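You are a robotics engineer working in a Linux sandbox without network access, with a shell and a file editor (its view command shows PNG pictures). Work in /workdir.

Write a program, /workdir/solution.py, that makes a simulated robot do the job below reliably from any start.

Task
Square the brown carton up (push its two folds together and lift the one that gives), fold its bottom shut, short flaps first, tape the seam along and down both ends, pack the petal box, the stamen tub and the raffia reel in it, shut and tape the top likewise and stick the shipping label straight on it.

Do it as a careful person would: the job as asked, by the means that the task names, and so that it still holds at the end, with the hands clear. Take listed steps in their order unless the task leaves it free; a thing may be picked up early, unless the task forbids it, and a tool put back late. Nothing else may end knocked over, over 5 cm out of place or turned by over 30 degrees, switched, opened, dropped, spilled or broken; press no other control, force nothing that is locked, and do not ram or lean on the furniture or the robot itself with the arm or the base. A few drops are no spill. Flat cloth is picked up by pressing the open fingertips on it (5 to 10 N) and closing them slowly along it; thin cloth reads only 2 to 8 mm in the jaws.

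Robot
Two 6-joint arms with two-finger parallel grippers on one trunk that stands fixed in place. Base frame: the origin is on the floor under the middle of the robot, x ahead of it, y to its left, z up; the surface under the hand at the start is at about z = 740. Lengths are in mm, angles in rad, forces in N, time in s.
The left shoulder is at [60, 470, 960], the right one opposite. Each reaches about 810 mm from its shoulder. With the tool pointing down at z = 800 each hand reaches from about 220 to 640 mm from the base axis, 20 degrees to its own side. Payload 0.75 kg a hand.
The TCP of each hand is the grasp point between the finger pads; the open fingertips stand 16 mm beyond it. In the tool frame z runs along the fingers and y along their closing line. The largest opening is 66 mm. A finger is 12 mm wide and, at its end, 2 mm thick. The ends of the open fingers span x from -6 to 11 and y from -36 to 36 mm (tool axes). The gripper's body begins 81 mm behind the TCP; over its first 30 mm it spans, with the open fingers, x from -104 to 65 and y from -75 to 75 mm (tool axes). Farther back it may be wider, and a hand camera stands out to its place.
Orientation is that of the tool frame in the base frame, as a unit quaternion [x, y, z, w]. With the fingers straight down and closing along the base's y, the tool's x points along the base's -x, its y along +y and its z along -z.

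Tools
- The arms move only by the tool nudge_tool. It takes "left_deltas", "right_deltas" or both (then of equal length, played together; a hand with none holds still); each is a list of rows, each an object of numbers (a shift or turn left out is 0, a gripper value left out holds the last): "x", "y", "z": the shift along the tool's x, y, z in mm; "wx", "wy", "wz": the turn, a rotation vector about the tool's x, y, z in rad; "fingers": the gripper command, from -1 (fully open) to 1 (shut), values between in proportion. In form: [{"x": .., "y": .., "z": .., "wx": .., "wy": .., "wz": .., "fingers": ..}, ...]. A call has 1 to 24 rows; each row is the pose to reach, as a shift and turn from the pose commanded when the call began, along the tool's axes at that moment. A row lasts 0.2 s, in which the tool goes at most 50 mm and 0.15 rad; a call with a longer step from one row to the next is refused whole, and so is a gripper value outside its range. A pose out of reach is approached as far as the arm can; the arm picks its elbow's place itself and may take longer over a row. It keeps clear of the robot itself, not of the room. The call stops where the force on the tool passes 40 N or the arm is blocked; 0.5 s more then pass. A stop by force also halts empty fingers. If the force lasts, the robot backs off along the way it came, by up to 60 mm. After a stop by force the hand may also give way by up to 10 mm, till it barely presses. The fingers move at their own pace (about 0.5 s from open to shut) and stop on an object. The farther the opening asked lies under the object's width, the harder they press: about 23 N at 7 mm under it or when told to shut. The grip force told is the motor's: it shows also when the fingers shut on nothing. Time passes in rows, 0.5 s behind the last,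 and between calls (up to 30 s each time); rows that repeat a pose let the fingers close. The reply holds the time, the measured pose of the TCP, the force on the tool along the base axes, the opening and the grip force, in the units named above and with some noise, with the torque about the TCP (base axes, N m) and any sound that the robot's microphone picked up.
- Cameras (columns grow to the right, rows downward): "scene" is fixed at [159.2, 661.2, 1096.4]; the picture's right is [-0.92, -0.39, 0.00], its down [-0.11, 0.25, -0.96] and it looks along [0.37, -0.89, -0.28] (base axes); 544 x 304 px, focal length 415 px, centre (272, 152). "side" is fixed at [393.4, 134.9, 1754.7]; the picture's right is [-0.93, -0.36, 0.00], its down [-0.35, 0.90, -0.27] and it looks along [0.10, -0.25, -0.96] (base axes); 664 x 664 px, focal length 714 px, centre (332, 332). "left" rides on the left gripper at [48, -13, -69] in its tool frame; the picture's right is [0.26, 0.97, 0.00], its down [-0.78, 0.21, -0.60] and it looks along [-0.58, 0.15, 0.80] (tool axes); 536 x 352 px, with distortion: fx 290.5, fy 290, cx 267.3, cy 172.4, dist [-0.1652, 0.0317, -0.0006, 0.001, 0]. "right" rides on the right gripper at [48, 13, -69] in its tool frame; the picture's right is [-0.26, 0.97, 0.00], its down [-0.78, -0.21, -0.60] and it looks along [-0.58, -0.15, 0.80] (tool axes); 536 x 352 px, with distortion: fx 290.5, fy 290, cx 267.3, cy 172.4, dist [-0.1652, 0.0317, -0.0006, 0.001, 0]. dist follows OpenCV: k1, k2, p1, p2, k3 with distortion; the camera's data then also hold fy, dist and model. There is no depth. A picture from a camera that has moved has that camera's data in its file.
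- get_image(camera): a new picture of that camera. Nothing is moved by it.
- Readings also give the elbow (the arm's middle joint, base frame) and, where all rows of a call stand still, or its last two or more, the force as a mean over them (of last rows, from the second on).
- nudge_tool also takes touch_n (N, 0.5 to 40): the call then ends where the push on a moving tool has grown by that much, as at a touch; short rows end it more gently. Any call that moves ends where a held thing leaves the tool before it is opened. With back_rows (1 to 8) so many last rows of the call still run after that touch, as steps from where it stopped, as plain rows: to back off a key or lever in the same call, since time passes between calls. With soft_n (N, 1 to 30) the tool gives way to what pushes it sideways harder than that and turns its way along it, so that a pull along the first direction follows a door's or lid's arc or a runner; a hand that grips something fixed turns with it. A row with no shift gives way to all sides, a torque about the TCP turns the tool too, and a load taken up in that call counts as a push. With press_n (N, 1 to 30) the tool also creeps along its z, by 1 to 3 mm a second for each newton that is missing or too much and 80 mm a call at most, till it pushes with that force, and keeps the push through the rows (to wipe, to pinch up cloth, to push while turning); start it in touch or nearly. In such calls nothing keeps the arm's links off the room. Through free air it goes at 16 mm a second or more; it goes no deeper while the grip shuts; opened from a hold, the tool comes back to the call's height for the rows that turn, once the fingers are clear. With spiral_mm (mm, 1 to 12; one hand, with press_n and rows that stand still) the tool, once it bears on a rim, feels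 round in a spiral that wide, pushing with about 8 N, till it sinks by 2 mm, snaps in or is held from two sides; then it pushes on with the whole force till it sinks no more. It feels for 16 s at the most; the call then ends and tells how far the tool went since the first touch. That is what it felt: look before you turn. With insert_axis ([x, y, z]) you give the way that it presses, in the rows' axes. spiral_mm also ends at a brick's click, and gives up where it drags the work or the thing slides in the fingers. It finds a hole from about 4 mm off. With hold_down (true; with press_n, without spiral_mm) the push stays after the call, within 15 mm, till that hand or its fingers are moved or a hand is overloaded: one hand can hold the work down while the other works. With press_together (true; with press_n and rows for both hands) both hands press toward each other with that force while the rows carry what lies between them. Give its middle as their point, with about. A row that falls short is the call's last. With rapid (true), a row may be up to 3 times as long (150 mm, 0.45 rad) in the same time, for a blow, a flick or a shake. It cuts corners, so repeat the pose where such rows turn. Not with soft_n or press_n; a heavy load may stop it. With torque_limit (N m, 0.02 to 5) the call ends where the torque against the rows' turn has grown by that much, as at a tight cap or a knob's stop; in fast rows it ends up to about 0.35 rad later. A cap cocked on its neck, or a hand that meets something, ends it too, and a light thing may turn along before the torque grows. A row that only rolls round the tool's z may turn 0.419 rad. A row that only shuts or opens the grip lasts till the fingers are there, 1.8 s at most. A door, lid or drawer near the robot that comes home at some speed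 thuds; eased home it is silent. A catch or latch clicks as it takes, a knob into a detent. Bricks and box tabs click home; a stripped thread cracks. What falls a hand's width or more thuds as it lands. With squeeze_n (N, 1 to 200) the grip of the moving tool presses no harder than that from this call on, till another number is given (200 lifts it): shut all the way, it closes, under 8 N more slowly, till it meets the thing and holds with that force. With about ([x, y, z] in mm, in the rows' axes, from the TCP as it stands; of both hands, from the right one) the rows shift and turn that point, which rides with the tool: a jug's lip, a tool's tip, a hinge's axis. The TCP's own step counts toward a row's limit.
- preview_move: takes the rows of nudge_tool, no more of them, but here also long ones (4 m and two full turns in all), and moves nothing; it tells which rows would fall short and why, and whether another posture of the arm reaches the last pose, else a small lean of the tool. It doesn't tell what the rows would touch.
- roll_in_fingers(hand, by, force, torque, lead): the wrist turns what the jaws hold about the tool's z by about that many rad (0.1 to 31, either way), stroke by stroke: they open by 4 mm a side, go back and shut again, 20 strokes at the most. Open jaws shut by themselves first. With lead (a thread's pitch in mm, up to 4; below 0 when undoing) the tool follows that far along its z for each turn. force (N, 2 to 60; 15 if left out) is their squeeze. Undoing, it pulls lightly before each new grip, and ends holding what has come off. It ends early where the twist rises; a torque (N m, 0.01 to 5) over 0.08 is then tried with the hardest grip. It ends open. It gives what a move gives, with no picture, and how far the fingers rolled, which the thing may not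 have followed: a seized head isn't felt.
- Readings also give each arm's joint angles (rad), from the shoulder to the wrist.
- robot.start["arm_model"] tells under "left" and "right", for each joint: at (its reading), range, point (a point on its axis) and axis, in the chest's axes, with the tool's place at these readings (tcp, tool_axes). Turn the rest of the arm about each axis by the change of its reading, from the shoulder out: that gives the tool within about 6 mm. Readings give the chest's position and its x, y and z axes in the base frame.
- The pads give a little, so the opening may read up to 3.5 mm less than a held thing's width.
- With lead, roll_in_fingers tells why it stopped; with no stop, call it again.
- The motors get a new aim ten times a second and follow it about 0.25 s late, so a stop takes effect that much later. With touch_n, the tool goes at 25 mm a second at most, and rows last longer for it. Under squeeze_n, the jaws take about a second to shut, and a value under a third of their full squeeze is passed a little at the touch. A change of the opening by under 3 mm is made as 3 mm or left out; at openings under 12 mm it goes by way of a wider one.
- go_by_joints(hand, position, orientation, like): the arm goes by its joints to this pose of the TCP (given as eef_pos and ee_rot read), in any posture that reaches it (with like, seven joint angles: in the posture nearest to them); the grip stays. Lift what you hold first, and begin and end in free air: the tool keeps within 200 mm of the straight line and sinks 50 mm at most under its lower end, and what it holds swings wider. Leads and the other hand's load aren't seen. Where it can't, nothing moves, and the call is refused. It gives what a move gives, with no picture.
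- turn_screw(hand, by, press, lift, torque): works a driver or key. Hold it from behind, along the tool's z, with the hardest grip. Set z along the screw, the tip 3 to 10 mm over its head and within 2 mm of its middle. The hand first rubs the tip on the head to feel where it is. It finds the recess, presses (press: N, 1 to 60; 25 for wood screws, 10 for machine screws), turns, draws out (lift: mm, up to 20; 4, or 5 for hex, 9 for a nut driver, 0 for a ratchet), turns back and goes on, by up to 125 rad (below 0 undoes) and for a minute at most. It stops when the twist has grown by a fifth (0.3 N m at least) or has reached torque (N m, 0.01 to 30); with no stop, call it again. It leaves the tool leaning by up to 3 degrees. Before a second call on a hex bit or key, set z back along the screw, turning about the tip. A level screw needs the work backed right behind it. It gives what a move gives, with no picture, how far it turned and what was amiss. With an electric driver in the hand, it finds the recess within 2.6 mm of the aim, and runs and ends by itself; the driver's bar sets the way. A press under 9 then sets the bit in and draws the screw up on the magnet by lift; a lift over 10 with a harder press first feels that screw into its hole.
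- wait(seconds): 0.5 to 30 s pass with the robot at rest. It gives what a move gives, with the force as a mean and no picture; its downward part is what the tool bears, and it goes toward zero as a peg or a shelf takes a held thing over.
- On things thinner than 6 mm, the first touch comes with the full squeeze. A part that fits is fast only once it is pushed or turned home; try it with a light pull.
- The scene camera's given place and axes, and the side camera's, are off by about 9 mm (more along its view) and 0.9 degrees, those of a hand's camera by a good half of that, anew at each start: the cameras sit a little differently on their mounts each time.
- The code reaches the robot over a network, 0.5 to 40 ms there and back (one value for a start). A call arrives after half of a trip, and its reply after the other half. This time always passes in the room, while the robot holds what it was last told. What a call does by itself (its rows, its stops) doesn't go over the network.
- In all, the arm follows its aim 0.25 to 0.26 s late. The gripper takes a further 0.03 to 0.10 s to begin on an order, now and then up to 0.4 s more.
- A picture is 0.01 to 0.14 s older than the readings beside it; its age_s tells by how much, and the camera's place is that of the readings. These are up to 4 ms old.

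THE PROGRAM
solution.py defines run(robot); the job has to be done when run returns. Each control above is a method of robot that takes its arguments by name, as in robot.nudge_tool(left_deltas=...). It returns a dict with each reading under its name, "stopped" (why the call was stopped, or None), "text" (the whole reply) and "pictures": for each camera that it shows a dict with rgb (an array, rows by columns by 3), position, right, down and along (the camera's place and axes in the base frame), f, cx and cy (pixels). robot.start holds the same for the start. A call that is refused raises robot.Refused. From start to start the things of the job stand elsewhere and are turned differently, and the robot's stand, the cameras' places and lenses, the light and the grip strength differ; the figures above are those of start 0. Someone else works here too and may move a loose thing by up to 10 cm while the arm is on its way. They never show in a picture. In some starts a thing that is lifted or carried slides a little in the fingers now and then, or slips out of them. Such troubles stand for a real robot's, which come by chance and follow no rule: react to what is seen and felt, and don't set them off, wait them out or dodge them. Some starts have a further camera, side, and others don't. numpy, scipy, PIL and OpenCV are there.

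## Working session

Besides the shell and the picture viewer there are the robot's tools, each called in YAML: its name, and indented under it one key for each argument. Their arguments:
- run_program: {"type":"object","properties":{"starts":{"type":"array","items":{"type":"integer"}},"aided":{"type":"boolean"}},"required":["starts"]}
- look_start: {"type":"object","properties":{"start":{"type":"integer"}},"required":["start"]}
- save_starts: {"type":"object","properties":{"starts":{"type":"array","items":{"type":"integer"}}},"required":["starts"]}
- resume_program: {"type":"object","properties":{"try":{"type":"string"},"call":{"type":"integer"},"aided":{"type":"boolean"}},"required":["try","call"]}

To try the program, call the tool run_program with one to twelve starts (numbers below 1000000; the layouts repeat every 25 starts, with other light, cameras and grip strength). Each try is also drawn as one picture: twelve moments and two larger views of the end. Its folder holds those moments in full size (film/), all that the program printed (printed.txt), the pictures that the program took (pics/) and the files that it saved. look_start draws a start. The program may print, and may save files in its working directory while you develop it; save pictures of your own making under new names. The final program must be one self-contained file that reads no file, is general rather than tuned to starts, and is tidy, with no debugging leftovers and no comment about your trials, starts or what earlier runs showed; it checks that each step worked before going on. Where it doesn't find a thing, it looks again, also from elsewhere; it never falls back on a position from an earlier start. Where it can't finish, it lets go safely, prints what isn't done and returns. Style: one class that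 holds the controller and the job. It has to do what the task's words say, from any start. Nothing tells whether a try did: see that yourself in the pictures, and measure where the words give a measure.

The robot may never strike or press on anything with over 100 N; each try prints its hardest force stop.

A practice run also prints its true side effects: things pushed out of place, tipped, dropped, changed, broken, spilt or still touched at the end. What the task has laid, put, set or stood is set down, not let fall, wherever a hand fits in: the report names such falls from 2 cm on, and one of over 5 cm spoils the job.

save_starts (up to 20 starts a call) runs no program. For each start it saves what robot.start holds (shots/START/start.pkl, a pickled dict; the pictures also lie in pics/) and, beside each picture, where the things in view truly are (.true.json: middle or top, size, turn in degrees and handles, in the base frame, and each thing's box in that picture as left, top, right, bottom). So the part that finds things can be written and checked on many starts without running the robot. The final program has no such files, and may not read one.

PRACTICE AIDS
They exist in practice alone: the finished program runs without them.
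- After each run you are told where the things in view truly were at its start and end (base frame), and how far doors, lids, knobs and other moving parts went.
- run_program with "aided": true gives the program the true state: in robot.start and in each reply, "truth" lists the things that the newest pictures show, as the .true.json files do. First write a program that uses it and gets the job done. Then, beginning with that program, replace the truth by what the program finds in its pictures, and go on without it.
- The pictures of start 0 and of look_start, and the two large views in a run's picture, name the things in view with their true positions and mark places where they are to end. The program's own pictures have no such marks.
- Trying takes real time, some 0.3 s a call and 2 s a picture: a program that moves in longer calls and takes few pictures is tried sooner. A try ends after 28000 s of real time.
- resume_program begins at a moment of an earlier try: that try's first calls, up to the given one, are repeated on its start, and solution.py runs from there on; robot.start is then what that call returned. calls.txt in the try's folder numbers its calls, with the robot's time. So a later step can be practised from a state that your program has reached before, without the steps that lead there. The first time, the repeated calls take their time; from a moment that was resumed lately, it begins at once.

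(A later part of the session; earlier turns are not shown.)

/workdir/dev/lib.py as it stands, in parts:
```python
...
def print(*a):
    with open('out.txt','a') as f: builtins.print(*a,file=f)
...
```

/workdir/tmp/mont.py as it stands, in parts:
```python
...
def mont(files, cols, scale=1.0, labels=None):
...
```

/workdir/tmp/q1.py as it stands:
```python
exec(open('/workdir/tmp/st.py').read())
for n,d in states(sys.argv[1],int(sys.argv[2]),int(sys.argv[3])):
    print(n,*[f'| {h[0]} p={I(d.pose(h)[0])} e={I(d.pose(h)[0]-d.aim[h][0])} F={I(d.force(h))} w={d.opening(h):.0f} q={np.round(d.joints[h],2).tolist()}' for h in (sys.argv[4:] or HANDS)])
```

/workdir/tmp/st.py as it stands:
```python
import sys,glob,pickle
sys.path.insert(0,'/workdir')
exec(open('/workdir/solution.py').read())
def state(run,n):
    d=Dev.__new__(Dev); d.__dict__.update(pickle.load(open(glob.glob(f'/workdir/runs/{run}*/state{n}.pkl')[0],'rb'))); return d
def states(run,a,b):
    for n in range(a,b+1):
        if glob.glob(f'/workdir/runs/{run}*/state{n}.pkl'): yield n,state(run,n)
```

```bash
cd /workdir && sed -n 52,128p runs/123_start205/out.txt | cut -c1-190; echo; sed -n 24,36p runs/123_start209/out.txt | cut -c1-190;  echo; sed -n 26,36p runs/123_start217/out.txt | cut -c1-190
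```

```text
  seen card [ 434.3 -201.    26.9    1.8] 195 6
  seen card [ 434.8 -201.3   27.5    0.8] 194 23
 last look card [ 0.5 -0.3  0.6 -1. ]
[411.1 410.1 410.2 409.9 410.1 410.2 409.6 408.5 406.6 405.6 402.1 399.2]
[241] l p=373,-80,955 e=-1,0,-4 F=-3,6,-4 r p=460,-248,922 e=5,-5,6 F=13,-6,4 w 135 B 0 0 0 -0 T ? 0 0 -0 (413,-146,842 -63 57)
[243] l p=375,-84,944 e=1,-1,14 F=-2,2,8 r p=486,-300,909 e=2,-2,6 F=-8,-1,0 w 117 B 0 0 0 -0 T ? 0 0 -0 (418,-158,836 -63 53)
[245] l p=376,-85,912 e=1,-1,13 F=-1,6,9 r p=511,-351,896 e=3,-4,8 F=-7,-2,2 w 97 B 0 0 0 -0 T ? 0 0 -0 (427,-174,820 -63 41)
[247] l p=377,-86,864 e=1,0,8 F=-4,8,8 r p=528,-381,896 e=5,-5,12 F=-7,-3,5 w 82 B 0 0 0 -0 T ? 0 0 -0 (435,-189,796 -63 27)
[249] l p=377,-84,806 e=0,3,0 F=-1,4,4 r p=526,-379,909 e=4,-6,12 F=-1,-3,3 w 77 B 0 0 0 -0 T ? 0 0 -0 (440,-198,768 -63 13)
[251] l p=375,-83,763 e=-2,4,-4 F=-7,13,4 r p=518,-362,919 e=3,-1,11 F=10,-3,6 w 74 B 0 0 0 -0 T ? 0 0 -0 (440,-199,747 -63 2)
[253] l p=362,-60,756 e=-1,1,-4 F=5,-8,-4 r p=530,-385,918 e=2,0,6 F=-10,1,0 w 69 B 0 0 0 -0 T ? 0 0 -0 (440,-199,742 -63 0)
  seen card [ 436.  -199.4   27.2   69.5] 143 32
== 3 square [262] t=276 w 69 B 0 0 0 -0 T 0 0 0 -0 (440,-199,742 -63 0) | reel 461,171,765 -146 | tub 506,104,769 -87 | box 379,91,760 0 | label 590,54,815 -89
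  seen card [ 436.9 -200.2   27.4   70. ] 62 3
 last look card [ 0.9 -0.8  0.2  0.5]
[273] l p=298,332,1111 e=-2,2,1 F=2,0,1 r p=472,-205,1018 e=0,0,0 F=7,4,4 w=2.2 w 74 B 0 -7 0 -0 T 2 0 -0 1 (353,-93,876 -116 83)
  lags [-1.3 -2.4 -3.1 -3.3  0.9]
[280] l p=298,332,1111 e=-2,2,1 F=2,0,0 r p=472,-205,1004 e=0,0,0 F=-7,-5,-4 w=2.6 w 73 B 0 -3 0 -0 T 0 0 -0 1 (349,-88,876 -116 88)
== 4 stand_up [280] t=300 w 73 B 0 -3 0 -0 T 0 0 -0 1 (349,-88,876 -116 88) | reel 461,171,765 -146 | tub 506,104,769 -87 | box 379,91,760 0 | label 590,54,815 -89
  seen card [ 409.1 -144.1   64.4   73.7   -5.5    0.7   -2.2   -2.8] 185 55
  pinch [-4.4  7.6 76.2] [-5.   6.9  0.1]
[288] l p=418,104,1126 e=0,1,3 F=-10,6,-6 r p=472,-205,1005 e=0,1,1 F=4,2,3 w=2.6 w 74 B 0 -3 0 -0 T ? 0 -0 1 (349,-88,877 -116 88)
[294] l p=503,-74,1004 e=3,1,4 F=-8,11,-1 r p=472,-206,999 e=1,0,-5 F=7,2,1 w=2.6 w 73 B 0 -1 7 -0 T ? 0 -0 1 (349,-87,876 -116 90)
[296] l p=502,-85,1001 e=10,6,5 F=-6,13,1 r p=470,-205,999 e=1,-1,-5 F=10,4,6 w=2.6 w 73 B -2 0 13 -0 T ? 0 -0 1 (349,-87,876 -116 90)
[298] l p=497,-100,995 e=12,7,8 F=-6,13,3 r p=463,-203,998 e=1,-2,-5 F=8,3,8 w=2.6 w 79 B -3 7 25 -0 T ? 0 -0 1 (338,-100,876 -117 90)
[300] l p=489,-114,985 e=9,5,10 F=-5,12,5 r p=463,-203,998 e=1,-2,-5 F=6,0,4 w=2.6 w 82 B -5 7 42 -0 T ? 0 -0 1 (332,-108,876 -117 90)
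[302] l p=489,-116,970 e=11,5,13 F=4,3,11 r p=462,-202,998 e=0,-2,-5 F=5,1,4 w=2.6 w 85 B -3 7 54 -0 T 1 -0 -0 1 (327,-117,876 -117 90)
[304] l p=491,-118,970 e=13,5,29 F=3,3,15 r p=462,-203,998 e=0,-2,-5 F=7,2,3 w=2.6 w 85 B -3 7 55 -0 T 1 0 -0 ? (327,-117,876 -117 90)
[306] l p=492,-119,968 e=15,4,43 F=5,1,21 r p=463,-204,998 e=1,-3,-6 F=6,3,0 w=2.6 w 86 B -2 7 58 -0 T 1 0 -0 ? (327,-118,876 -117 90)
  seen card [ 395.3 -159.8   64.8   84.7    7.8   49.4   -1.6    1.2] 125 23
  pinch [-0.8 -1.3 76.3] [-0.2  6.9 -0. ]
[315] l p=410,84,1125 e=1,1,2 F=-2,0,1 r p=461,-200,999 e=-1,0,-4 F=2,0,1 w=2.6 w 85 B -2 7 39 -0 T ? 0 -0 1 (323,-116,876 -115 90)
== 5 stiffen [315] t=332 w 85 B -2 7 39 -0 T ? 0 -0 1 (323,-116,876 -115 90) | reel 461,171,765 -146 | tub 506,104,769 -87 | box 379,91,760 0 | label 590,54,815 -89
  lags [0.6 3.2 2.9 3.6 4.4]
  seen card [ 410.8 -134.5  -20.    83.3    8.5   49.4   -7.6   -0.9] 119 74
  pinch [-1.6  0.  74.9] [0.3 7.4 0.5]
[330] l p=424,114,1125 e=0,1,3 F=-10,5,-6 r p=375,-201,1003 e=1,0,1 F=-3,-2,-2 w=2.6 w 84 B -1 6 30 -0 T ? 0 -0 1 (453,-54,876 160 88)
[336] l p=268,-132,1005 e=4,3,2 F=-4,10,-2 r p=369,-221,998 e=1,-3,-4 F=6,2,0 w=2.6 w 83 B -1 -3 30 3 T ? 0 -0 1 (457,-61,879 159 91)
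[338] l p=282,-140,1001 e=0,1,2 F=-5,11,-1 r p=372,-221,999 e=4,-4,-3 F=-3,-7,-5 w=2.6 w 79 B -4 -3 30 12 T ? 0 -0 1 (471,-69,878 159 90)
[340] l p=287,-149,993 e=-10,-2,3 F=-12,14,2 r p=380,-219,1000 e=9,-10,-2 F=1,-10,-2 w=2.6 w 79 B -4 -1 30 16 T ? 0 -0 1 (477,-71,878 160 90)
[342] l p=291,-158,985 e=-19,-6,8 F=-15,15,3 r p=384,-220,1002 e=12,-12,-1 F=4,-11,-4 w=3.0 w 82 B -2 -1 30 22 T ? 0 -0 1 (476,-69,879 159 90)
[344] l p=297,-159,979 e=-16,-6,19 F=-11,4,13 r p=384,-220,1001 e=12,-12,-1 F=2,-13,-4 w=3.0 w 83 B -2 -2 30 30 T ? 0 -0 1 (476,-68,879 159 90)
[346] l p=301,-161,975 e=-14,-7,32 F=-10,5,20 r p=384,-220,1001 e=12,-13,-1 F=3,-13,-4 w=3.3 w 83 B -2 -2 30 36 T ? -0 -0 1 (476,-68,879 159 90)
[348] l p=302,-163,975 e=-14,-9,48 F=-11,9,27 r p=385,-223,1001 e=13,-15,-2 F=5,-15,-3 w=3.3 w 83 B -2 -2 30 37 T ? 0 -0 1 (476,-69,879 159 90)
  seen card [ 414.7 -134.9  -22.    84.7    2.3   49.4   -6.4   48.3] 111 86
[367] l p=373,-29,997 e=2,-1,7 F=-4,8,4 w=3.3 r p=489,-188,990 e=11,-11,10 F=6,-8,12 w 83 B -4 -1 44 16 T 1 4 -0 1 (472,-72,876 158 90)
[369] l p=373,-28,996 e=2,0,7 F=-5,9,4 w=3.3 r p=487,-186,987 e=10,-11,22 F=11,-6,26 w 83 B -5 -1 48 16 T ? 4 -0 1 (472,-72,876 158 90)
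[371] l p=374,-27,996 e=3,0,7 F=-5,12,4 w=3.7 r p=486,-185,982 e=10,-10,30 F=7,-5,36 w 83 B -6 -1 51 16 T -0 4 -0 1 (472,-72,876 158 90)
  TEXT 372 ['stopped in row 2 (right hand): the force on the tool passed its limit at 41 N (the readings are from after the stop); the commanded pose is now the me']
[372] l p=373,-28,996 e=0,0,0 F=-3,4,2 w=3.0 r p=488,-187,981 e=0,0,0 F=-3,-4,0 
MISHAP an arm was stopped on its way ['fold_shut', 'hold_far_flap', 'press_short_flap', 'move', 'move', 'check_stop']
[373] l p=373,-28,996 e=0,0,0 F=-3,4,2 w=3.0 r p=488,-187,981 e=0,0,0 F=-3,-4,0 w 85 B -3 -1 52 16 T -0 2 -0 1 (473,-71,876 157 90)
  lags [ 7.7 14.9]
  seen card [ 392.4 -138.7  -20.2   83.5   -4.6   48.7    2.3   48.3] 161 30
[400] l p=296,-157,986 e=3,-1,10 F=-7,10,6 r p=370,-222,985 e=6,-5,-1 F=2,-5,-3 w=2.6 w 88 B -1 1 30 44 T ? 1 -0 1 (437,-61,878 158 90)
[402] l p=305,-155,966 e=9,2,7 F=1,-3,8 r p=370,-221,985 e=5,-4,-1 F=2,-3,0 w=2.6 w 88 B -1 2 30 65 T ? 0 -0 1 (436,-61,879 158 90)
[404] l p=306,-154,946 e=10,4,3 F=0,-3,8 r p=368,-219,985 e=4,-2,-1 F=0,-2,-2 w=2.6 w 88 B -1 3 30 86 T 3 0 -0 1 (436,-60,879 158 90)
[406] l p=306,-154,927 e=9,4,0 F=2,-3,7 r p=368,-219,984 e=4,-2,-2 F=-1,-2,0 w=2.6 w 88 B -1 3 30 107 T 2 0 ? 1 (435,-59,879 158 90)
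  seen card [ 390.6 -135.2  -22.4   88.1    3.3   48.7   -1.2   46.9] 103 55
[426] l p=346,-25,991 e=3,0,2 F=-1,5,0 w=2.2 r p=448,-174,986 e=-2,2,5 F=3,-1,7 w 88 B 2 1 52 54 T 1 ? -0 1 (430,-54,878 158 90)
[428] l p=346,-25,990 e=3,0,1 F=-1,5,0 w=2.2 r p=445,-171,971 e=-4,3,6 F=1,0,7 w 89 B 2 1 65 54 T 1 1 -0 1 (429,-53,877 159 90)
[430] l p=346,-25,990 e=3,0,1 F=0,4,0 w=2.2 r p=443,-169,956 e=-5,4,4 F=-1,2,7 w 89 B 2 1 78 54 T 1 1 -0 ? (429,-53,877 159 90)
[432] l p=346,-25,990 e=3,0,1 F=1,4,0 w=2.2 r p=442,-169,941 e=-4,4,3 F=-1,1,7 w 88 B 2 1 91 54 T 1 1 -0 ? (429,-53,877 159 90)
[443] l p=322,-68,943 e=12,5,2 F=7,-5,14 w=22.2 r p=444,-171,938 e=-2,1,-1 F=-3,-1,3 w 92 B 70 1 94 93 T ? 1 -0 1 (427,-58,876 156 90)
[451] l p=318,-69,942 e=7,4,1 F=4,-3,15 w=21.8 r p=434,-120,967 e=2,0,-3 F=8,10,5 w 92 B 72 1 88 94 T 1 2 -0 1 (424,-59,878 156 90)
[453] l p=278,-57,961 e=2,1,-2 F=2,-9,-2 r p=433,-119,969 e=1,0,-2 F=7,7,5 w 92 B 67 1 88 89 T 0 ? -0 1 (422,-60,876 156 90)
[455] l p=278,-56,962 e=2,1,-1 F=2,-8,-3 r p=431,-124,957 e=0,-1,-2 F=9,9,6 w 92 B 81 1 89 90 T -0 ? -0 1 (421,-61,876 155 90)
[457] l p=278,-56,962 e=2,2,-1 F=2,-7,-2 r p=430,-125,946 e=-1,-2,-2 F=5,5,12 w 92 B 90 1 90 90 T -0 ? -0 1 (421,-62,876 155 90)
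[462] l p=334,-42,939 e=0,-1,1 F=-1,6,1 r p=430,-125,946 e=-1,-2,-2 F=-2,-2,5 w 92 B 90 1 90 90 T -0 ? -0 1 (421,-62,876 155 90)
[464] l p=334,-42,932 e=0,-1,2 F=2,-2,14 r p=430,-125,946 e=-1,-2,-2 F=-2,-1,5 w 92 B 90 1 90 90 T -0 ? -0 1 (421,-62,876 155 90)
[470] l p=335,-41,932 e=0,0,2 F=-1,4,17 r p=321,-200,1006 e=-1,-1,1 F=-5,-9,0 w 92 B 90 18 90 90 T 0 2 ? 1 (421,-61,876 155 90)
[472] l p=335,-41,932 e=0,0,2 F=-1,5,19 r p=332,-177,992 e=0,-1,1 F=-6,-10,0 w 92 B 90 41 90 90 T 0 2 ? 1 (422,-60,876 155 90)
[474] l p=334,-41,933 e=0,0,2 F=-2,5,17 r p=339,-162,971 e=1,-1,1 F=-4,-8,5 w 92 B 90 66 90 90 T 1 2 ? 1 (422,-60,876 155 90)
[476] l p=333,-41,933 e=-1,0,2 F=0,-1,15 r p=339,-157,952 e=-1,-1,-1 F=4,0,8 w 92 B 90 86 90 90 T 0 2 ? 1 (421,-61,876 156 90)
[478] l p=334,-41,933 e=0,0,2 F=-2,5,17 r p=339,-157,947 e=-1,-1,2 F=0,-6,18 w 92 B 90 90 90 90 T 1 2 ? 1 (422,-60,876 156 90)
[480] l p=316,-99,946 e=3,1,2 F=0,8,12 r p=339,-156,947 e=-1,-1,2 F=2,-2,18 w 92 B 90 90 90 90 T 1 2 ? 1 (422,-60,876 156 90)
[483] l p=314,-102,943 e=-1,0,2 F=-1,5,18 r p=338,-154,1098 e=0,0,0 F=0,2,-3 w 92 B 90 90 90 90 T 1 2 ? 1 (422,-60,876 156 90)

[125] l p=474,100,767 e=7,10,0 F=-1,8,3 r p=399,-209,918 e=6,-1,11 F=-3,-4,4 w 73 B ? 0 0 -0 T 0 0 0 -0 (441,-28,750 -104 4)
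[127] l p=474,118,759 e=0,-1,-1 F=4,-3,-1 r p=389,-232,913 e=2,2,0 F=6,4,-2 w 64 B 1 0 0 -0 T 0 0 0 -0 (440,-28,742 -104 0)
  seen card [440.7 -26.2 -13.5  64.5] 138 42
== 3 square [136] t=132 w 64 B 1 0 0 -0 T ? 0 0 -0 (440,-28,742 -104 0) | reel 442,235,765 -84 | tub 453,343,769 -90 | box 319,286,760 -106 | label 560,308,815 -118
  seen card [444.6 -17.4 -15.1  62.3] 86 3
 last look card [ 3.9  8.7 -1.6 -2.3]
[148] l p=298,333,1111 e=-2,3,1 F=2,-2,0 r p=475,-208,1012 e=0,0,0 F=2,0,10 w=2.5 w 55 B 0 -1 0 -0 T 2 -0 -1 1 (387,-58,876 -116 90)
  lags [3.6 8.1]
[152] l p=298,333,1111 e=-2,3,1 F=1,-1,-1 r p=477,-209,1012 e=0,0,0 F=-6,-5,-2 w=2.5 w 65 B 0 -1 0 -0 T 2 1 ? 1 (363,-76,876 -116 90)
== 4 stand_up [152] t=154 w 65 B 0 -1 0 -0 T 2 1 ? 1 (363,-76,876 -116 90) | reel 442,235,765 -84 | tub 453,343,769 -90 | box 319,286,760 -106 | label 560,308,815 -118
  seen card [ 421.4 -140.4   63.8   65.1    0.2    1.2   -0.9    0.5] 201 32
  pinch [-1.3 -1.2 84.5] [  0.7 -21.5  -0.3]
[160] l p=421,105,1124 e=0,1,3 F=-10,7,-6 r p=476,-208,1012 e=-1,1,0 F=-3,-4,1 w=2.5 w 65 B 0 -1 0 -0 T 2 1 ? 1 (363,-76,876 -116 90)

[140] l p=468,13,757 e=1,2,-3 F=10,-8,-4 r p=442,-352,912 e=3,-2,0 F=8,0,-2 w 69 B 0 0 0 -0 T 0 0 0 -0 (468,-133,742 -93 0)
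  seen card [ 461.1 -136.5   -4.    68.9] 143 33
== 3 square [149] t=146 w 69 B 0 0 0 -0 T ? 0 0 -0 (468,-133,742 -93 0) | reel 467,162,765 -75 | tub 475,244,769 -120 | box 370,206,760 87 | label 573,155,815 -77
  seen card [ 472.8 -130.4   -4.1   68.9] 24 7
 last look card [11.7  6.1 -0.1 -0. ]
  TEXT 158 ['stopped in row 4 (right hand): the held thing left the tool; the commanded pose is now the measured one']
[162] l p=298,331,1110 e=-2,1,0 F=0,1,1 r p=472,-203,1015 e=0,0,0 F=1,1,2 w=2.6 w 74 B 0 -2 0 -0 T ? 0 0 -0 (347,-93,899 -114 87)
  lags [-0.8 -1.6 -1.   0.3  1.5  1.   2.4]
[171] l p=298,331,1110 e=-2,1,0 F=-1,0,2 r p=473,-203,989 e=0,0,0 F=-6,-2,-3 w=2.6 w 75 B 0 0 0 -0 T ? -0 0 -0 (346,-90,884 -115 91)
== 4 stand_up [171] t=172 w 75 B 0 0 0 -0 T ? -0 0 -0 (346,-90,884 -115 91) | reel 467,162,765 -75 | tub 475,244,769 -120 | box 370,206,760 87 | label 573,155,815 -77
  seen card [ 406.8 -147.3   64.3   74.7   -4.6   -3.9    1.9   -1.4] 151 104
```

```bash
cd /workdir && python3 tmp/q1.py 123_start205 262 282 right; python3 tmp/q1.py 123_start209 137 153 right; sed -n 262,282p runs/123_start205/calls.txt | cut -c1-150
```

```text
262 | r p=315,-308,1132 e=-1,0,0 F=6,3,5 w=66 q=[0.62, -0.17, 1.52, -0.08, 1.79, -0.21]
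263 | r p=315,-308,1132 e=-1,0,0 F=6,3,5 w=66 q=[0.62, -0.17, 1.52, -0.08, 1.79, -0.21]
264 | r p=315,-308,1132 e=-1,0,0 F=5,2,3 w=66 q=[0.62, -0.17, 1.52, -0.08, 1.79, -0.21]
265 | r p=313,-318,1051 e=0,1,2 F=3,4,2 w=66 q=[0.81, -0.72, 2.5, -0.77, 0.61, -0.69]
266 | r p=313,-318,1051 e=0,1,2 F=3,4,2 w=66 q=[0.81, -0.72, 2.5, -0.77, 0.61, -0.69]
267 | r p=313,-319,928 e=0,0,-1 F=1,0,3 w=66 q=[0.81, -0.43, 2.79, -1.86, 0.43, 0.52]
268 | r p=375,-300,908 e=1,-2,3 F=-4,-2,2 w=66 q=[0.66, -0.11, 2.64, -2.39, 0.43, 0.98]
269 | r p=376,-299,907 e=2,-1,3 F=-3,-1,4 w=42 q=[0.66, -0.11, 2.64, -2.39, 0.43, 0.98]
270 | r p=375,-300,941 e=1,-2,2 F=0,1,-5 w=24 q=[0.66, -0.24, 2.6, -2.04, 0.33, 0.61]
271 | r p=376,-299,945 e=3,-1,7 F=1,0,0 w=3 q=[0.66, -0.24, 2.6, -2.04, 0.33, 0.61]
272 | r p=472,-205,1018 e=0,-3,11 F=7,4,4 w=2 q=[0.6, 0.6, 0.87, -0.06, 1.8, -0.55]
273 | r p=472,-205,1018 e=0,0,0 F=7,4,4 w=2 q=[0.59, 0.58, 0.86, -0.06, 1.81, -0.55]
274 | r p=472,-205,1013 e=0,-1,-1 F=8,5,4 w=2 q=[0.59, 0.58, 0.88, -0.06, 1.8, -0.55]
275 | r p=473,-205,1008 e=1,0,-2 F=8,5,4 w=2 q=[0.59, 0.57, 0.9, -0.06, 1.78, -0.55]
276 | r p=473,-205,1003 e=1,0,-3 F=9,6,3 w=2 q=[0.59, 0.57, 0.91, -0.06, 1.77, -0.55]
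277 | r p=472,-205,999 e=0,0,-3 F=11,6,7 w=3 q=[0.59, 0.57, 0.93, -0.06, 1.75, -0.55]
278 | r p=473,-205,999 e=1,0,1 F=10,8,9 w=3 q=[0.59, 0.57, 0.95, -0.06, 1.74, -0.55]
279 | r p=472,-205,1004 e=0,0,3 F=-7,-5,-4 w=3 q=[0.59, 0.57, 0.93, -0.06, 1.75, -0.55]
280 | r p=472,-205,1004 e=0,0,0 F=-7,-5,-4 w=3 q=[0.59, 0.57, 0.93, -0.05, 1.75, -0.55]
281 | r p=472,-205,1004 e=0,0,0 F=-7,-5,-4 w=3 q=[0.59, 0.57, 0.93, -0.05, 1.75, -0.55]
282 | r p=472,-205,1004 e=0,0,0 F=-6,-4,-4 w=3 q=[0.59, 0.57, 0.93, -0.05, 1.75, -0.55]
137 | r p=306,-141,1130 e=-1,0,2 F=-5,-8,-7 w=66 q=[1.01, 0.3, 0.98, -0.18, 1.97, -0.2]
138 | r p=307,-140,1130 e=-1,1,2 F=-4,-8,-5 w=66 q=[1.01, 0.3, 0.98, -0.18, 1.97, -0.2]
139 | r p=265,-83,1047 e=0,0,-1 F=1,8,1 w=66 q=[1.4, 0.03, 1.82, -0.89, 1.08, 0.28]
140 | r p=265,-83,1047 e=0,0,-1 F=1,8,1 w=66 q=[1.4, 0.03, 1.82, -0.89, 1.08, 0.28]
141 | r p=264,-82,928 e=-1,2,0 F=-1,2,3 w=66 q=[1.4, 0.22, 2.03, -1.12, 0.87, 0.68]
142 | r p=265,-84,927 e=0,-1,-1 F=-1,2,2 w=66 q=[1.4, 0.22, 2.03, -1.12, 0.87, 0.68]
143 | r p=327,-75,901 e=2,-2,2 F=-2,-6,1 w=66 q=[1.25, 0.34, 1.95, -1.22, 0.74, 0.68]
144 | r p=328,-75,901 e=2,-1,2 F=-3,-5,1 w=52 q=[1.25, 0.34, 1.95, -1.22, 0.74, 0.68]
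145 | r p=329,-77,941 e=3,-4,-2 F=0,0,-6 w=30 q=[1.25, 0.25, 1.91, -1.09, 0.79, 0.51]
146 | r p=331,-78,946 e=5,-4,4 F=1,2,-2 w=4 q=[1.25, 0.25, 1.91, -1.09, 0.79, 0.51]
147 | r p=475,-208,1012 e=4,-6,5 F=2,0,10 w=2 q=[0.49, 0.28, 1.44, 0.24, 1.16, -0.71]
148 | r p=475,-208,1012 e=0,0,0 F=2,0,10 w=2 q=[0.47, 0.27, 1.45, 0.25, 1.15, -0.71]
149 | r p=476,-208,1012 e=1,-1,4 F=4,0,16 w=2 q=[0.47, 0.27, 1.46, 0.25, 1.14, -0.71]
150 | r p=478,-209,1012 e=2,-1,8 F=2,-3,19 w=2 q=[0.47, 0.27, 1.47, 0.25, 1.13, -0.71]
151 | r p=477,-209,1012 e=1,-1,4 F=-6,-5,-2 w=2 q=[0.47, 0.27, 1.46, 0.25, 1.14, -0.71]
152 | r p=477,-209,1012 e=0,0,0 F=-6,-5,-2 w=2 q=[0.47, 0.26, 1.46, 0.25, 1.13, -0.71]
153 | r p=477,-209,1012 e=0,0,0 F=-6,-5,-2 w=2 q=[0.47, 0.26, 1.46, 0.25, 1.13, -0.71]
262 276.2 s get_image
263 276.5 s get_image
264 278.6 s go_by_joints
265 280.7 s go_by_joints
266 280.7 s get_image
267 283.7 s nudge_tool
268 285.5 s nudge_tool
269 286.8 s nudge_tool
270 288.9 s nudge_tool
271 290.2 s nudge_tool
272 295.6 s nudge_tool
273 295.6 s get_image
274 296.4 s nudge_tool
275 297.1 s nudge_tool
276 297.8 s nudge_tool
277 298.6 s nudge_tool
278 299.3 s nudge_tool
279 300.0 s nudge_tool
280 300.0 s get_image
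281 300.1 s get_image
282 302.3 s go_by_joints
```

```bash
cd /workdir && sed -n 129,184p runs/123_start205/out.txt | cut -c1-200; grep -E "^ wall|^ taped" runs/123_start*/out.txt | sed 's/runs.123_start//; s/.out.txt//' | tr '\n' ';'
```

```text
== 6 fold_shut [483] t=523 w 92 B 90 90 90 90 T 1 2 ? 1 (422,-60,876 156 90) | reel 461,171,765 -146 | tub 506,104,769 -87 | box 379,91,760 0 | label 590,54,815 -89
  seen card [ 383.1 -139.2  -23.6   91.3   90.    90.    90.    90. ] 164 24
  spot tape gun [ 546. -616.  -10.] 0.61
  seen warm [ 550.9 -617.8  -13. ] 171 31
  seen warm [ 549.3 -617.9  -12.5] 69 31
 last look warm [-1.6 -0.2  0.5]
  seen vivid [12.1 -0.6 -3.   5.2] 44 31
[512] l p=313,-104,943 e=-1,-1,3 F=0,0,19 r p=352,-159,1159 e=1,1,-1 F=-3,-3,-6 w=21.8 t=558 gun h=16,11,-4 tw=-1 pv=5 roller=-8,25,31  1 2 ? 1 (422,-60,876 156 90)
  TEXT 515 ['heard: rip']
  seen vivid [ 9.6 -4.2 -2.6  4.6] 40 44
  TEXT 518 ['heard: rip']
  TEXT 519 ['heard: rip']
  seen vivid [ 9.5 -5.3 -2.9  4.5] 61 39
  TEXT 522 ['heard: rip']
  TEXT 524 ['heard: rip']
  TEXT 526 ['heard: rip']
  TEXT 527 ['heard: rip']
  seen vivid [ 7.5 -6.8 -3.1  4.4] 52 39
[531] l p=313,-104,943 e=-1,-1,3 F=0,0,20 r p=472,-230,1143 e=-2,-2,4 F=-6,0,3 w=21.8 t=573 gun h=16,10,-4 tw=-1 pv=4 roller=129,11,16  2 0 ? 1 (423,-58,876 156 90)
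 taped 0 2 98
  TEXT 536 ['heard: rip']
[537] l p=313,-104,944 e=-1,-1,3 F=0,0,21 r p=449,-222,1117 e=4,-5,1 F=11,0,-3 w=21.8 t=578 gun h=17,10,-4 tw=-0 pv=4 roller=139,5,-8  2 0 ? 1 (420,-57,879 156 90)
[543] l p=313,-104,945 e=-1,-2,4 F=-2,0,22 r p=437,-214,1100 e=8,-9,2 F=13,-2,-2 w=23.3 t=582 gun h=18,6,-3 tw=6 pv=4 roller=134,7,-23  2 0 ? 1 (416,-57,882 156 91)
[549] l p=312,-105,945 e=-2,-2,4 F=-1,0,21 r p=434,-212,1090 e=10,-13,12 F=10,-5,1 w=26.3 t=586 gun h=19,4,-5 tw=13 pv=2 roller=138,2,-34  -0 3 ? 1 (412,-63,883 154 91)
  TEXT 550 ['heard: snap']
 wall 1 97
  spot tape gun [ 546. -624.  -10.] 0.63
  seen warm [ 551.  -624.1  -12.4] 173 33
  seen warm [ 549.7 -624.9  -11.8] 70 32
 last look warm [-1.3 -0.7  0.6]
  seen vivid [ 7.4 -2.3 -5.8  5.2] 56 35
  TEXT 575 ['heard: rip']
[576] l p=313,-104,943 e=-1,-2,2 F=0,0,22 r p=445,-224,1112 e=6,-5,-2 F=12,0,-3 w=21.8 t=629 gun h=16,9,-5 tw=0 pv=6 roller=137,7,-10  0 2 ? 1 (418,-63,878 154 90)
[582] l p=312,-105,946 e=-2,-3,5 F=0,1,23 r p=432,-218,1097 e=9,-9,1 F=14,-2,-2 w=23.3 t=633 gun h=18,6,-6 tw=7 pv=5 roller=132,5,-26  1 2 ? 1 (412,-61,883 154 91)
[588] l p=312,-105,946 e=-2,-3,5 F=-1,1,20 r p=428,-215,1087 e=11,-12,10 F=16,-3,2 w=26.3 t=638 gun h=19,4,-6 tw=14 pv=3 roller=135,4,-35  -1 ? ? 1 (408,-66,883 152 91)
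  TEXT 589 ['heard: snap']
 wall 1 97
  spot tape gun [ 550. -620.  -10.] 0.62
  seen warm [ 555.1 -621.8  -13. ] 178 30
  seen warm [ 553.4 -622.1  -12.4] 69 32
 last look warm [-1.6 -0.2  0.6]
  seen vivid [ 12.1 -10.8  -2.    2.9] 63 27
[620] l p=313,-105,945 e=-1,-2,5 F=-1,0,22 r p=429,-204,1122 e=8,-6,-1 F=12,0,-3 w=22.2 t=684 gun h=19,7,-3 tw=3 pv=3 roller=129,5,-3  -0 3 ? 1 (411,-66,881 152 91)
[626] l p=311,-106,946 e=-3,-3,5 F=-2,0,22 r p=415,-198,1110 e=10,-9,5 F=15,-1,0 w=24.4 t=688 gun h=21,5,-4 tw=10 pv=2 roller=125,2,-13  -1 ? ? 1 (404,-66,886 152 92)
[632] l p=312,-105,943 e=-2,-2,3 F=0,-1,20 r p=430,-205,1091 e=10,-7,7 F=12,0,0 w=25.2 t=693 gun h=19,6,-4 tw=11 pv=1 roller=116,3,-38  -1 ? ? 1 (396,-60,877 151 90)
 wall 0 105
  spot tape gun [ 542. -620.  -10.] 0.63
  seen warm [ 547.5 -621.3  -12.1] 171 31
  seen warm [ 545.8 -621.6  -11.6] 68 31
 last look warm [-1.7 -0.3  0.5]
  seen vivid [  9.6 -10.1  -2.6   3.3] 63 29
[663] l p=313,-104,944 e=-1,-2,3 F=0,0,20 r p=427,-206,1117 e=6,-6,-3 F=12,0,-4 w=21.8 t=739 gun h=17,9,-3 tw=-0 pv=4 roller=113,6,-7  -1 ? ? 1 (396,-60,877 151 90)
[669] l p=313,-105,945 e=-1,-2,5 F=0,0,23 r p=412,-199,1102 e=8,-9,0 F=14,-1,-3 w=23.7 t=743 gun h=18,6,-4 tw=7 pv=2 roller=108,2,-22  -1 ? ? 1 (391,-60,880 151 91)
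[675] l p=313,-105,945 e=-1,-2,5 F=0,0,21 r p=417,-200,1090 e=11,-12,9 F=16,-2,1 w=25.5 t=747 gun h=18,4,-5 tw=12 pv=1 roller=113,3,-35  -3 ? ? 1 (388,-62,880 150 91)
 wall 0 121
== 7 tape [680] t=763 w 92 B 90 90 90 90 T -1 ? ? 1 (395,-61,876 150 90) | reel 461,171,765 -146 | tub 506,104,769 -87 | box 379,91,760 0 | label 590,54,815 -89 | gun 517,-627,769 -13
200: taped 0 2 109;200: wall 3 57;200: taped 0 2 109;200: wall 2 73;200: wall 3 41;202: taped 0 2 98;202: wall 3 57;202: taped 0 2 109;202: wall 3 49;202: taped 0 2 98;202: wall 1 81;202: wall 3 65;202: taped 0 2 98;202: wall 3 49;204: taped 0 2 76;204: taped 3 2 98;204: wall 2 73;204: wall 3 49;204: taped 0 2 98;204: wall 3 49;204: taped 0 2 98;204: wall 3 41;204: taped 0 2 109;204: wall 3 41;205: taped 0 2 98;205: wall 1 97;205: wall 1 97;205: wall 0 105;205: wall 0 121;208: taped 0 2 109;208: wall 3 41;208: taped 0 2 109;208: wall 3 41;208: taped 0 2 98;208: wall 3 41;208: taped 0 2 109;208: wall 3 41;209: taped 0 2 98;209: wall 3 49;209: taped 0 2 98;209: wall 3 49;211: taped 0 2 98;211: wall 3 57;211: taped 0 2 109;211: wall 3 49;211: taped 0 2 98;211: wall 3 49;211: taped 0 2 109;211: wall 3 49;212: taped 0 2 98;212: wall 3 57;212: taped 0 2 98;212: wall 3 41;212: taped 0 2 109;212: wall 3 65;212: taped 0 2 98;212: wall 3 41;217: taped 0 2 -45;217: taped 3 2 -45;217: taped 6 2 -45;217: taped 6 9 -45;217: taped 6 -5 -45;217: taped 9 2 -45;217: taped 9 9 -45;217: taped 9 -5 -45;217: taped 12 2 -45;217: wall 3 41;217: taped 0 2 109;217: wall 1 81;217: taped 0 2 109;217: wall 3 41;217: taped 0 2 109;217: wall 3 41;217: taped 0 2 109;217: wall 3 57;219: taped 0 2 109;219: wall 3 41;219: taped 0 2 109;219: wall 3 41;219: taped 0 2 120;219: wall 2 49;219: wall 1 49;219: taped 0 2 109;219: wall 3 41;
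```

```bash
cd /workdir && sed -n 89,184p runs/123_start217/out.txt | grep -v "TEXT.*rip" | cut -c1-200 | head -70; cat tmp/crop.py
```

```text
== 6 fold_shut [356] t=367 w 90 B 90 90 90 90 T 1 1 ? -0 (454,-50,876 155 90) | reel 467,162,765 -75 | tub 475,244,769 -120 | box 370,206,760 87 | label 573,155,815 -77
  seen card [ 408.7 -131.8  -24.9   89.9   90.    90.    90.    90. ] 139 47
  spot tape gun [ 558. -572.    0.] 0.66
  seen warm [ 561.4 -571.     0.7] 169 36
  seen warm [ 561.2 -571.8    1.2] 71 28
 last look warm [-0.2 -0.8  0.5]
  seen vivid [16.6 -1.2 -2.   4.8] 50 33
[385] l p=339,-96,945 e=-1,-2,4 F=0,1,21 r p=375,-152,1160 e=-1,0,0 F=2,0,-2 w=21.8 t=402 gun h=21,12,-9 tw=-1 pv=4 roller=-6,28,29  1 1 ? -0 (454,-50,876 155 90)
[389] l p=339,-96,945 e=-1,-2,4 F=-1,2,20 r p=368,-167,1147 e=-1,-1,0 F=3,1,3 w=21.8 t=405 gun h=20,11,-10 tw=-1 pv=4 roller=-6,10,16  1 1 ? ? (454,-50,876 155 90)
 taped 0 2 -45
[397] l p=339,-96,945 e=-1,-2,4 F=-1,0,20 r p=371,-167,1146 e=1,-2,2 F=3,0,13 w=21.8 t=411 gun h=20,11,-10 tw=-1 pv=4 roller=-5,15,16  3 -2 ? ? (455,-46,876 155 90)
 taped 3 2 -45
[401] l p=339,-96,945 e=-1,-2,4 F=0,1,20 r p=372,-168,1146 e=2,-2,6 F=4,1,13 w=21.8 t=414 gun h=21,11,-9 tw=-1 pv=4 roller=-3,13,15  3 -1 ? ? (455,-47,876 155 90)
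 taped 6 2 -45
[406] l p=339,-96,945 e=-1,-2,4 F=0,0,19 r p=373,-159,1146 e=1,2,5 F=5,3,13 w=21.8 t=417 gun h=20,11,-9 tw=-1 pv=4 roller=-5,24,16  4 -2 ? ? (456,-45,876 155 90)
 taped 6 9 -45
[410] l p=340,-97,945 e=-1,-2,5 F=0,2,20 r p=366,-174,1146 e=0,-1,6 F=2,1,10 w=21.8 t=420 gun h=20,11,-9 tw=-1 pv=4 roller=-3,8,16  3 -1 ? ? (455,-47,876 155 90)
 taped 6 -5 -45
[415] l p=340,-97,945 e=-1,-2,5 F=0,0,21 r p=371,-165,1145 e=1,1,8 F=4,3,16 w=21.8 t=424 gun h=20,12,-9 tw=-1 pv=5 roller=-5,19,17  4 -2 ? ? (456,-46,876 155 90)
 taped 9 2 -45
[421] l p=340,-97,945 e=-1,-2,5 F=1,0,19 r p=372,-160,1145 e=-1,0,8 F=2,1,14 w=21.8 t=428 gun h=19,11,-10 tw=-1 pv=4 roller=-7,22,16  4 -2 ? ? (456,-45,876 155 90)
 taped 9 9 -45
[426] l p=340,-97,945 e=-1,-2,5 F=0,1,20 r p=366,-174,1145 e=0,-1,8 F=3,1,13 w=21.8 t=432 gun h=20,11,-9 tw=-1 pv=4 roller=-5,8,16  3 -1 ? ? (455,-47,876 155 90)
 taped 9 -5 -45
[431] l p=340,-97,945 e=-1,-2,5 F=-1,0,19 r p=372,-165,1145 e=2,2,11 F=3,2,16 w=21.8 t=436 gun h=20,11,-9 tw=-1 pv=4 roller=-5,21,16  5 -3 ? ? (456,-44,876 155 90)
 taped 12 2 -45
  TEXT 433 ['heard: snap']
[437] l p=340,-97,945 e=-1,-2,5 F=0,0,23 r p=467,-213,1119 e=6,-5,-4 F=13,0,-4 w=22.2 t=443 gun h=23,9,-10 tw=2 pv=4 roller=144,6,-9  3 -1 ? ? (454,-47,877 155 90)
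[439] l p=340,-97,945 e=-1,-2,5 F=0,0,20 r p=477,-220,1107 e=3,-7,1 F=-4,-4,-6 w=22.6 t=445 gun h=23,9,-11 tw=4 pv=3 roller=143,4,-24  2 -1 ? ? (455,-47,876 155 90)
[441] l p=340,-97,945 e=-1,-2,5 F=-1,-1,20 r p=494,-224,1087 e=3,-7,0 F=-4,-3,-5 w=22.9 t=446 gun h=22,9,-10 tw=6 pv=3 roller=143,8,-46  2 -1 ? ? (455,-47,876 155 90)
 wall 3 41
  TEXT 443 ['heard: snap']
  spot tape gun [ 550. -580.    0.] 0.65
  seen warm [ 552.7 -578.4    2.1] 168 37
  seen warm [ 551.8 -579.1    2.7] 74 29
 last look warm [-0.9 -0.7  0.6]
  seen vivid [16.4 -1.4 -2.   4.5] 41 36
[467] l p=340,-97,945 e=-1,-2,5 F=0,0,20 r p=377,-150,1160 e=0,0,0 F=7,6,-1 w=21.8 t=487 gun h=20,11,-9 tw=-1 pv=4 roller=-6,30,29  2 -1 ? ? (455,-47,876 155 90)
  seen vivid [15.7 -4.9 -2.3  4.2] 53 39
  seen vivid [16.1 -5.6 -3.4  3.9] 77 27
  seen vivid [14.2 -6.3 -3.6  3.9] 62 34
[485] l p=340,-97,945 e=-1,-2,5 F=-1,2,20 r p=496,-225,1141 e=0,-4,-4 F=-7,-3,-5 w=21.8 t=501 gun h=20,13,-11 tw=-2 pv=4 roller=133,10,10  2 0 ? ? (454,-48,876 155 90)
 taped 0 2 109
  TEXT 488 ['heard: snap']
[490] l p=340,-97,945 e=-1,-2,5 F=0,0,22 r p=475,-214,1118 e=8,-4,-4 F=13,1,-4 w=21.8 t=504 gun h=23,10,-10 tw=1 pv=4 roller=145,10,-10  2 0 ? ? (454,-48,876 155 90)
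[496] l p=340,-97,946 e=-1,-2,5 F=-1,0,23 r p=463,-208,1102 e=12,-8,-3 F=14,0,-3 w=24.1 t=509 gun h=23,6,-9 tw=8 pv=4 roller=141,10,-24  2 0 ? ? (452,-48,878 155 90)
[502] l p=340,-97,945 e=-1,-2,5 F=1,0,21 r p=471,-212,1091 e=11,-9,6 F=15,0,0 w=25.9 t=513 gun h=23,6,-10 tw=13 pv=3 roller=148,9,-37  -2 4 ? ? (452,-54,876 155 90)
  TEXT 503 ['heard: snap']
 wall 1 81
 stroke 65 97
[521] l p=326,-92,914 e=3,3,0 F=-15,16,1 r p=502,-180,917 e=5,-6,3 F=2,-11,0 w 90 B 90 90 90 90 T 0 1 0 ? (346,-85,876 -113 90)
  seen card [ 420.  -120.4 -112.4   89.6   90.    90.    90.    90. ] 208 39
 stroke 68 92
[542] l p=293,-78,915 e=2,2,2 F=-13,13,0 r p=531,-195,918 e=2,-6,4 F=0,-7,-1 w 90 B 90 90 90 90 T 1 ? 0 -0 (388,-210,877 -21 90)
  seen card [ 414.3 -130.8  -20.2   90.2   90.    90.    90.    90. ] 150 27
  spot tape gun [ 554. -580.    0.] 0.66
  seen warm [ 555.5 -579.9   -0.2] 177 29
  seen warm [ 555.1 -580.8    0.5] 71 29
 last look warm [-0.4 -0.8  0.7]
  seen vivid [13.2 -1.7 -1.   4.2] 49 30
[575] l p=335,-99,945 e=0,1,5 F=0,0,25 r p=384,-152,1160 e=0,0,0 F=-4,-1,-9 w=21.8 t=617 gun h=18,12,-8 tw=-1 pv=4 roller=-3,26,32  1 1 0 ? (391,-209,876 -20 90)
  seen vivid [13.4 -4.4 -1.6  3.7] 55 43
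  seen vivid [13.7 -5.2 -2.6  3.4] 76 27
  seen vivid [ 9.2 -0.9 -1.4  4. ] 51 41
[594] l p=335,-99,945 e=0,1,4 F=0,1,24 r p=502,-209,1145 e=-4,0,5 F=-8,-2,0 w=21.8 t=631 gun h=19,13,-9 tw=-1 pv=3 roller=122,16,16  1 1 0 ? (391,-209,876 -20 90)
 taped 0 2 109
  TEXT 597 ['heard: snap']
[600] l p=335,-99,946 e=0,1,5 F=0,1,25 r p=484,-206,1112 e=8,-6,-5 F=14,2,-3 w=22.2 t=635 gun h=20,11,-9 tw=1 pv=3 roller=142,7,-14  1 1 0 ? (391,-209,876 -20 90)
[602] l p=335,-99,946 e=0,1,5 F=0,0,24 r p=495,-209,1102 e=5,-8,2 F=-4,-3,-6 w=22.6 t=637 gun h=20,10,-9 tw=3 pv=4 roller=144,11,-26  1 1 0 ? (391,-209,876 -20 90)
[604] l p=335,-99,946 e=0,1,5 F=0,1,24 r p=512,-213,1083 e=6,-8,4 F=-3,-3,-5 w=22.9 t=638 gun h=20,9,-9 tw=5 pv=3 roller=142,12,-47  1 1 0 ? (391,-209,876 -20 90)
import sys,glob,os,re,cv2,numpy as np; sys.path.insert(0,'/workdir/tmp'); from mont import mont
run=sorted(glob.glob('/workdir/runs/*'),key=os.path.getmtime)[-1]; pat,cols,sc,x0,y0,x1,y1=sys.argv[1:8]
fs=sorted(glob.glob(f'{run}/{pat}.png'),key=lambda f:[int(x) if x.isdigit() else x for x in re.split(r'(\d+)',f)])
cv2.imwrite('/workdir/tmp/a.png',mont([(255*(cv2.imread(f)[int(y0):int(y1),int(x0):int(x1)]/255.)**.75).astype(np.uint8) for f in fs],int(cols),float(sc),[os.path.basename(f)[:-4] for f in fs]))
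```

```bash
cd /workdir && sed -n 95,101p runs/123_start217/out.txt | cut -c1-170; sed -n 115,140p runs/123_start217/out.txt | grep TEXT | tr '\n' ' '; echo; grep -E "TEXT.*(rip|snap)|^ wall|^ taped" runs/123_start219/out.txt | sed 's/  TEXT //; s/heard: //' | tr '\n' ' '; echo; grep -B8 -A12 -E "^ wall 2 49" runs/123_start219/out.txt | cut -c1-190; ls runs/123_start205/*.png | tr '\n' ' '
```

```text
  seen vivid [16.6 -1.2 -2.   4.8] 50 33
[385] l p=339,-96,945 e=-1,-2,4 F=0,1,21 r p=375,-152,1160 e=-1,0,0 F=2,0,-2 w=21.8 t=402 gun h=21,12,-9 tw=-1 pv=4 roller=-6,28,29  1 1 ? -0 (454,-50,876 155 90)
[389] l p=339,-96,945 e=-1,-2,4 F=-1,2,20 r p=368,-167,1147 e=-1,-1,0 F=3,1,3 w=21.8 t=405 gun h=20,11,-10 tw=-1 pv=4 roller=-6,10,16  1 1 ? ? (454,-50,876 155 90)
 taped 0 2 -45
  TEXT 390 ['heard: rip']
[397] l p=339,-96,945 e=-1,-2,4 F=-1,0,20 r p=371,-167,1146 e=1,-2,2 F=3,0,13 w=21.8 t=411 gun h=20,11,-10 tw=-1 pv=4 roller=-5,15,16  3 -2 ? ? (455,-46,876 155 90)
 taped 3 2 -45
  TEXT 433 ['heard: snap']   TEXT 436 ['heard: rip']   TEXT 438 ['heard: rip']   TEXT 440 ['heard: rip']   TEXT 443 ['heard: snap']   TEXT 469 ['heard: rip']   TEXT 472 ['heard: rip']   TEXT 474 ['heard: rip']   TEXT 476 ['heard: rip']   TEXT 478 ['heard: rip']   TEXT 480 ['heard: rip']   TEXT 483 ['heard: rip'] 
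389 ['rip'] 392 ['rip'] 394 ['rip'] 397 ['rip'] 399 ['rip'] 400 ['rip'] 403 ['rip']  taped 0 2 109 409 ['rip'] 411 ['rip'] 413 ['rip']  wall 3 41 416 ['snap'] 503 ['rip'] 506 ['rip'] 507 ['rip'] 510 ['rip'] 512 ['rip'] 514 ['rip'] 517 ['rip']  taped 0 2 109 521 ['snap'] 523 ['rip'] 525 ['rip'] 527 ['rip']  wall 3 41 530 ['snap'] 956 ['rip'] 959 ['rip'] 961 ['rip'] 964 ['rip'] 966 ['rip'] 967 ['rip'] 971 ['rip']  taped 0 2 120 976 ['rip'] 979 ['rip'] 981 ['rip']  wall 2 49 990 ['snap'] 1013 ['rip'] 1015 ['rip'] 1023 ['snap']  wall 1 49 1123 ['rip'] 1125 ['rip'] 1127 ['rip'] 1130 ['rip'] 1132 ['rip'] 1134 ['rip'] 1137 ['rip']  taped 0 2 109 1143 ['rip'] 1145 ['rip'] 1147 ['rip']  wall 3 41 1150 ['snap'] 
[972] l p=333,-104,859 e=1,-3,3 F=0,0,21 r p=483,-204,1061 e=0,0,-1 F=-7,-2,0 w=21.8 t=1070 gun h=15,9,0 tw=-2 pv=3 roller=104,9,16  90 90 90 90 (376,-214,792 157 90)
 taped 0 2 120
  TEXT 976 ['heard: rip']
  TEXT 979 ['heard: rip']
[980] l p=333,-104,860 e=1,-3,3 F=-1,1,20 r p=456,-190,1048 e=1,1,10 F=10,2,0 w=23.8 t=1076 gun h=18,5,1 tw=7 pv=2 roller=130,11,10  90 90 90 90 (376,-214,792 157 90)
  TEXT 981 ['heard: rip']
[982] l p=333,-104,860 e=1,-3,3 F=0,1,22 r p=468,-200,1027 e=2,-1,5 F=-2,-3,-4 w=24.8 t=1077 gun h=18,3,1 tw=10 pv=3 roller=136,8,-13  90 90 90 90 (376,-214,792 157 90)
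[988] l p=333,-104,860 e=1,-3,3 F=0,1,21 r p=482,-204,1013 e=6,-5,9 F=10,-2,-4 w=25.7 t=1082 gun h=18,3,1 tw=13 pv=3 roller=139,12,-29  90 90 90 90 (375,-214,792 157 90)
 wall 2 49
  TEXT 990 ['heard: snap']
  spot tape gun [ 426. -548.    0.] 0.66
  seen warm [ 427.3 -546.1   -0.4] 173 28
  seen warm [ 425.3 -547.3   -0.3] 50 53
 last look warm [-2.  -1.2  0.1]
  seen vivid [13.2 20.6  0.3  1.7] 50 40
  TEXT 1013 ['heard: rip']
  TEXT 1015 ['heard: rip']
[1016] l p=333,-104,860 e=1,-3,3 F=0,0,21 r p=444,-184,1036 e=1,0,5 F=11,1,-3 w=25.4 t=1126 gun h=16,2,1 tw=11 pv=2 roller=133,6,5  90 90 90 90 (375,-214,792 157 90)
[1022] l p=333,-104,860 e=1,-3,3 F=1,0,21 r p=452,-190,1021 e=4,-5,5 F=2,-7,-5 w=26.7 t=1130 gun h=17,2,0 tw=14 pv=2 roller=137,5,-13  90 90 90 90 (374,-214,792 157 90)
  TEXT 1023 ['heard: snap']
[1028] l p=333,-104,860 e=1,-3,3 F=0,0,21 r p=475,-201,1009 e=5,-5,10 F=5,-5,-3 w=26.7 t=1134 gun h=18,2,0 tw=14 pv=1 roller=140,6,-33  90 90 90 90 (372,-215,792 156 90)
runs/123_start205/film.png runs/123_start205/p100.png runs/123_start205/p171.png runs/123_start205/p185.png runs/123_start205/p194.png runs/123_start205/p240.png runs/123_start205/p242.png runs/123_start205/p244.png runs/123_start205/p246.png runs/123_start205/p248.png runs/123_start205/p250.png runs/123_start205/p252.png runs/123_start205/p262.png runs/123_start205/p272.png runs/123_start205/p279.png runs/123_start205/p280.png runs/123_start205/p287.png runs/123_start205/p293.png runs/123_start205/p295.png runs/123_start205/p297.png runs/123_start205/p299.png runs/123_start205/p301.png runs/123_start205/p303.png runs/123_start205/p305.png runs/123_start205/p314.png runs/123_start205/p315.png runs/123_start205/p329.png runs/123_start205/p335.png runs/123_start205/p337.png runs/123_start205/p339.png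 runs/123_start205/p341.png runs/123_start205/p343.png runs/123_start205/p345.png runs/123_start205/p347.png runs/123_start205/p366.png runs/123_start205/p368.png runs/123_start205/p370.png runs/123_start205/p372.png runs/123_start205/p399.png runs/123_start205/p401.png runs/123_start205/p403.png runs/123_start205/p405.png runs/123_start205/p425.png runs/123_start205/p427.png runs/123_start205/p429.png runs/123_start205/p431.png runs/123_start205/p442.png runs/123_start205/p450.png runs/123_start205/p452.png runs/123_start205/p454.png runs/123_start205/p456.png runs/123_start205/p461.png runs/123_start205/p463.png runs/123_start205/p469.png runs/123_start205/p471.png runs/123_start205/p473.png runs/123_start205/p475.png runs/123_start205/p477.png runs/123_start205/p479.png runs/123_start205/p482.png runs/123_start205/p483.png runs/123_start205/p511.png runs/123_start205/p530.png runs/123_start205/p536.png runs/123_start205/p542.png runs/123_start205/p548.png runs/123_start205/p55.png runs/123_start205/p575.png runs/123_start205/p581.png runs/123_start205/p587.png runs/123_start205/p619.png runs/123_start205/p625.png runs/123_start205/p631.png runs/123_start205/p662.png runs/123_start205/p668.png runs/123_start205/p674.png runs/123_start205/p680.png runs/123_start205/p79.png runs/123_start205/p88.png 
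```

```bash
cd /workdir && python3 - <<'E'
import cv2,numpy as np,sys
sys.path.insert(0,'tmp'); from mont import mont
fs=[f'runs/123_start205/p{n}.png' for n in (530,536,542,548,587,680)]
ims=[cv2.imread(f) for f in fs]; print([i.shape for i in ims])
cv2.imwrite('tmp/a.png',mont([(255*(i/255.)**.75).astype(np.uint8) for i in ims],3,1.0,fs))
E
ls runs/123_start205/film runs/123_start205/pics | head -30; cat runs/123_start205/printed.txt | tail
```

```text
[(664, 664, 3), (664, 664, 3), (664, 664, 3), (664, 664, 3), (664, 664, 3), (664, 664, 3)]
runs/123_start205/film:
00_0s.png
01_37s.png
02_69s.png
03_92s.png
04_131s.png
05_184s.png
06_253s.png
07_351s.png
08_483s.png
09_568s.png
10_664s.png
11_763s.png

runs/123_start205/pics:
000_left.json
000_left.png
000_right.json
000_right.png
000_scene.json
000_scene.png
000_side.json
000_side.png
003_right.json
003_right.png
005_right.json
005_right.png
009_right.json
009_right.png
012_right.json
Trying again because an arm was stopped on its way.
```

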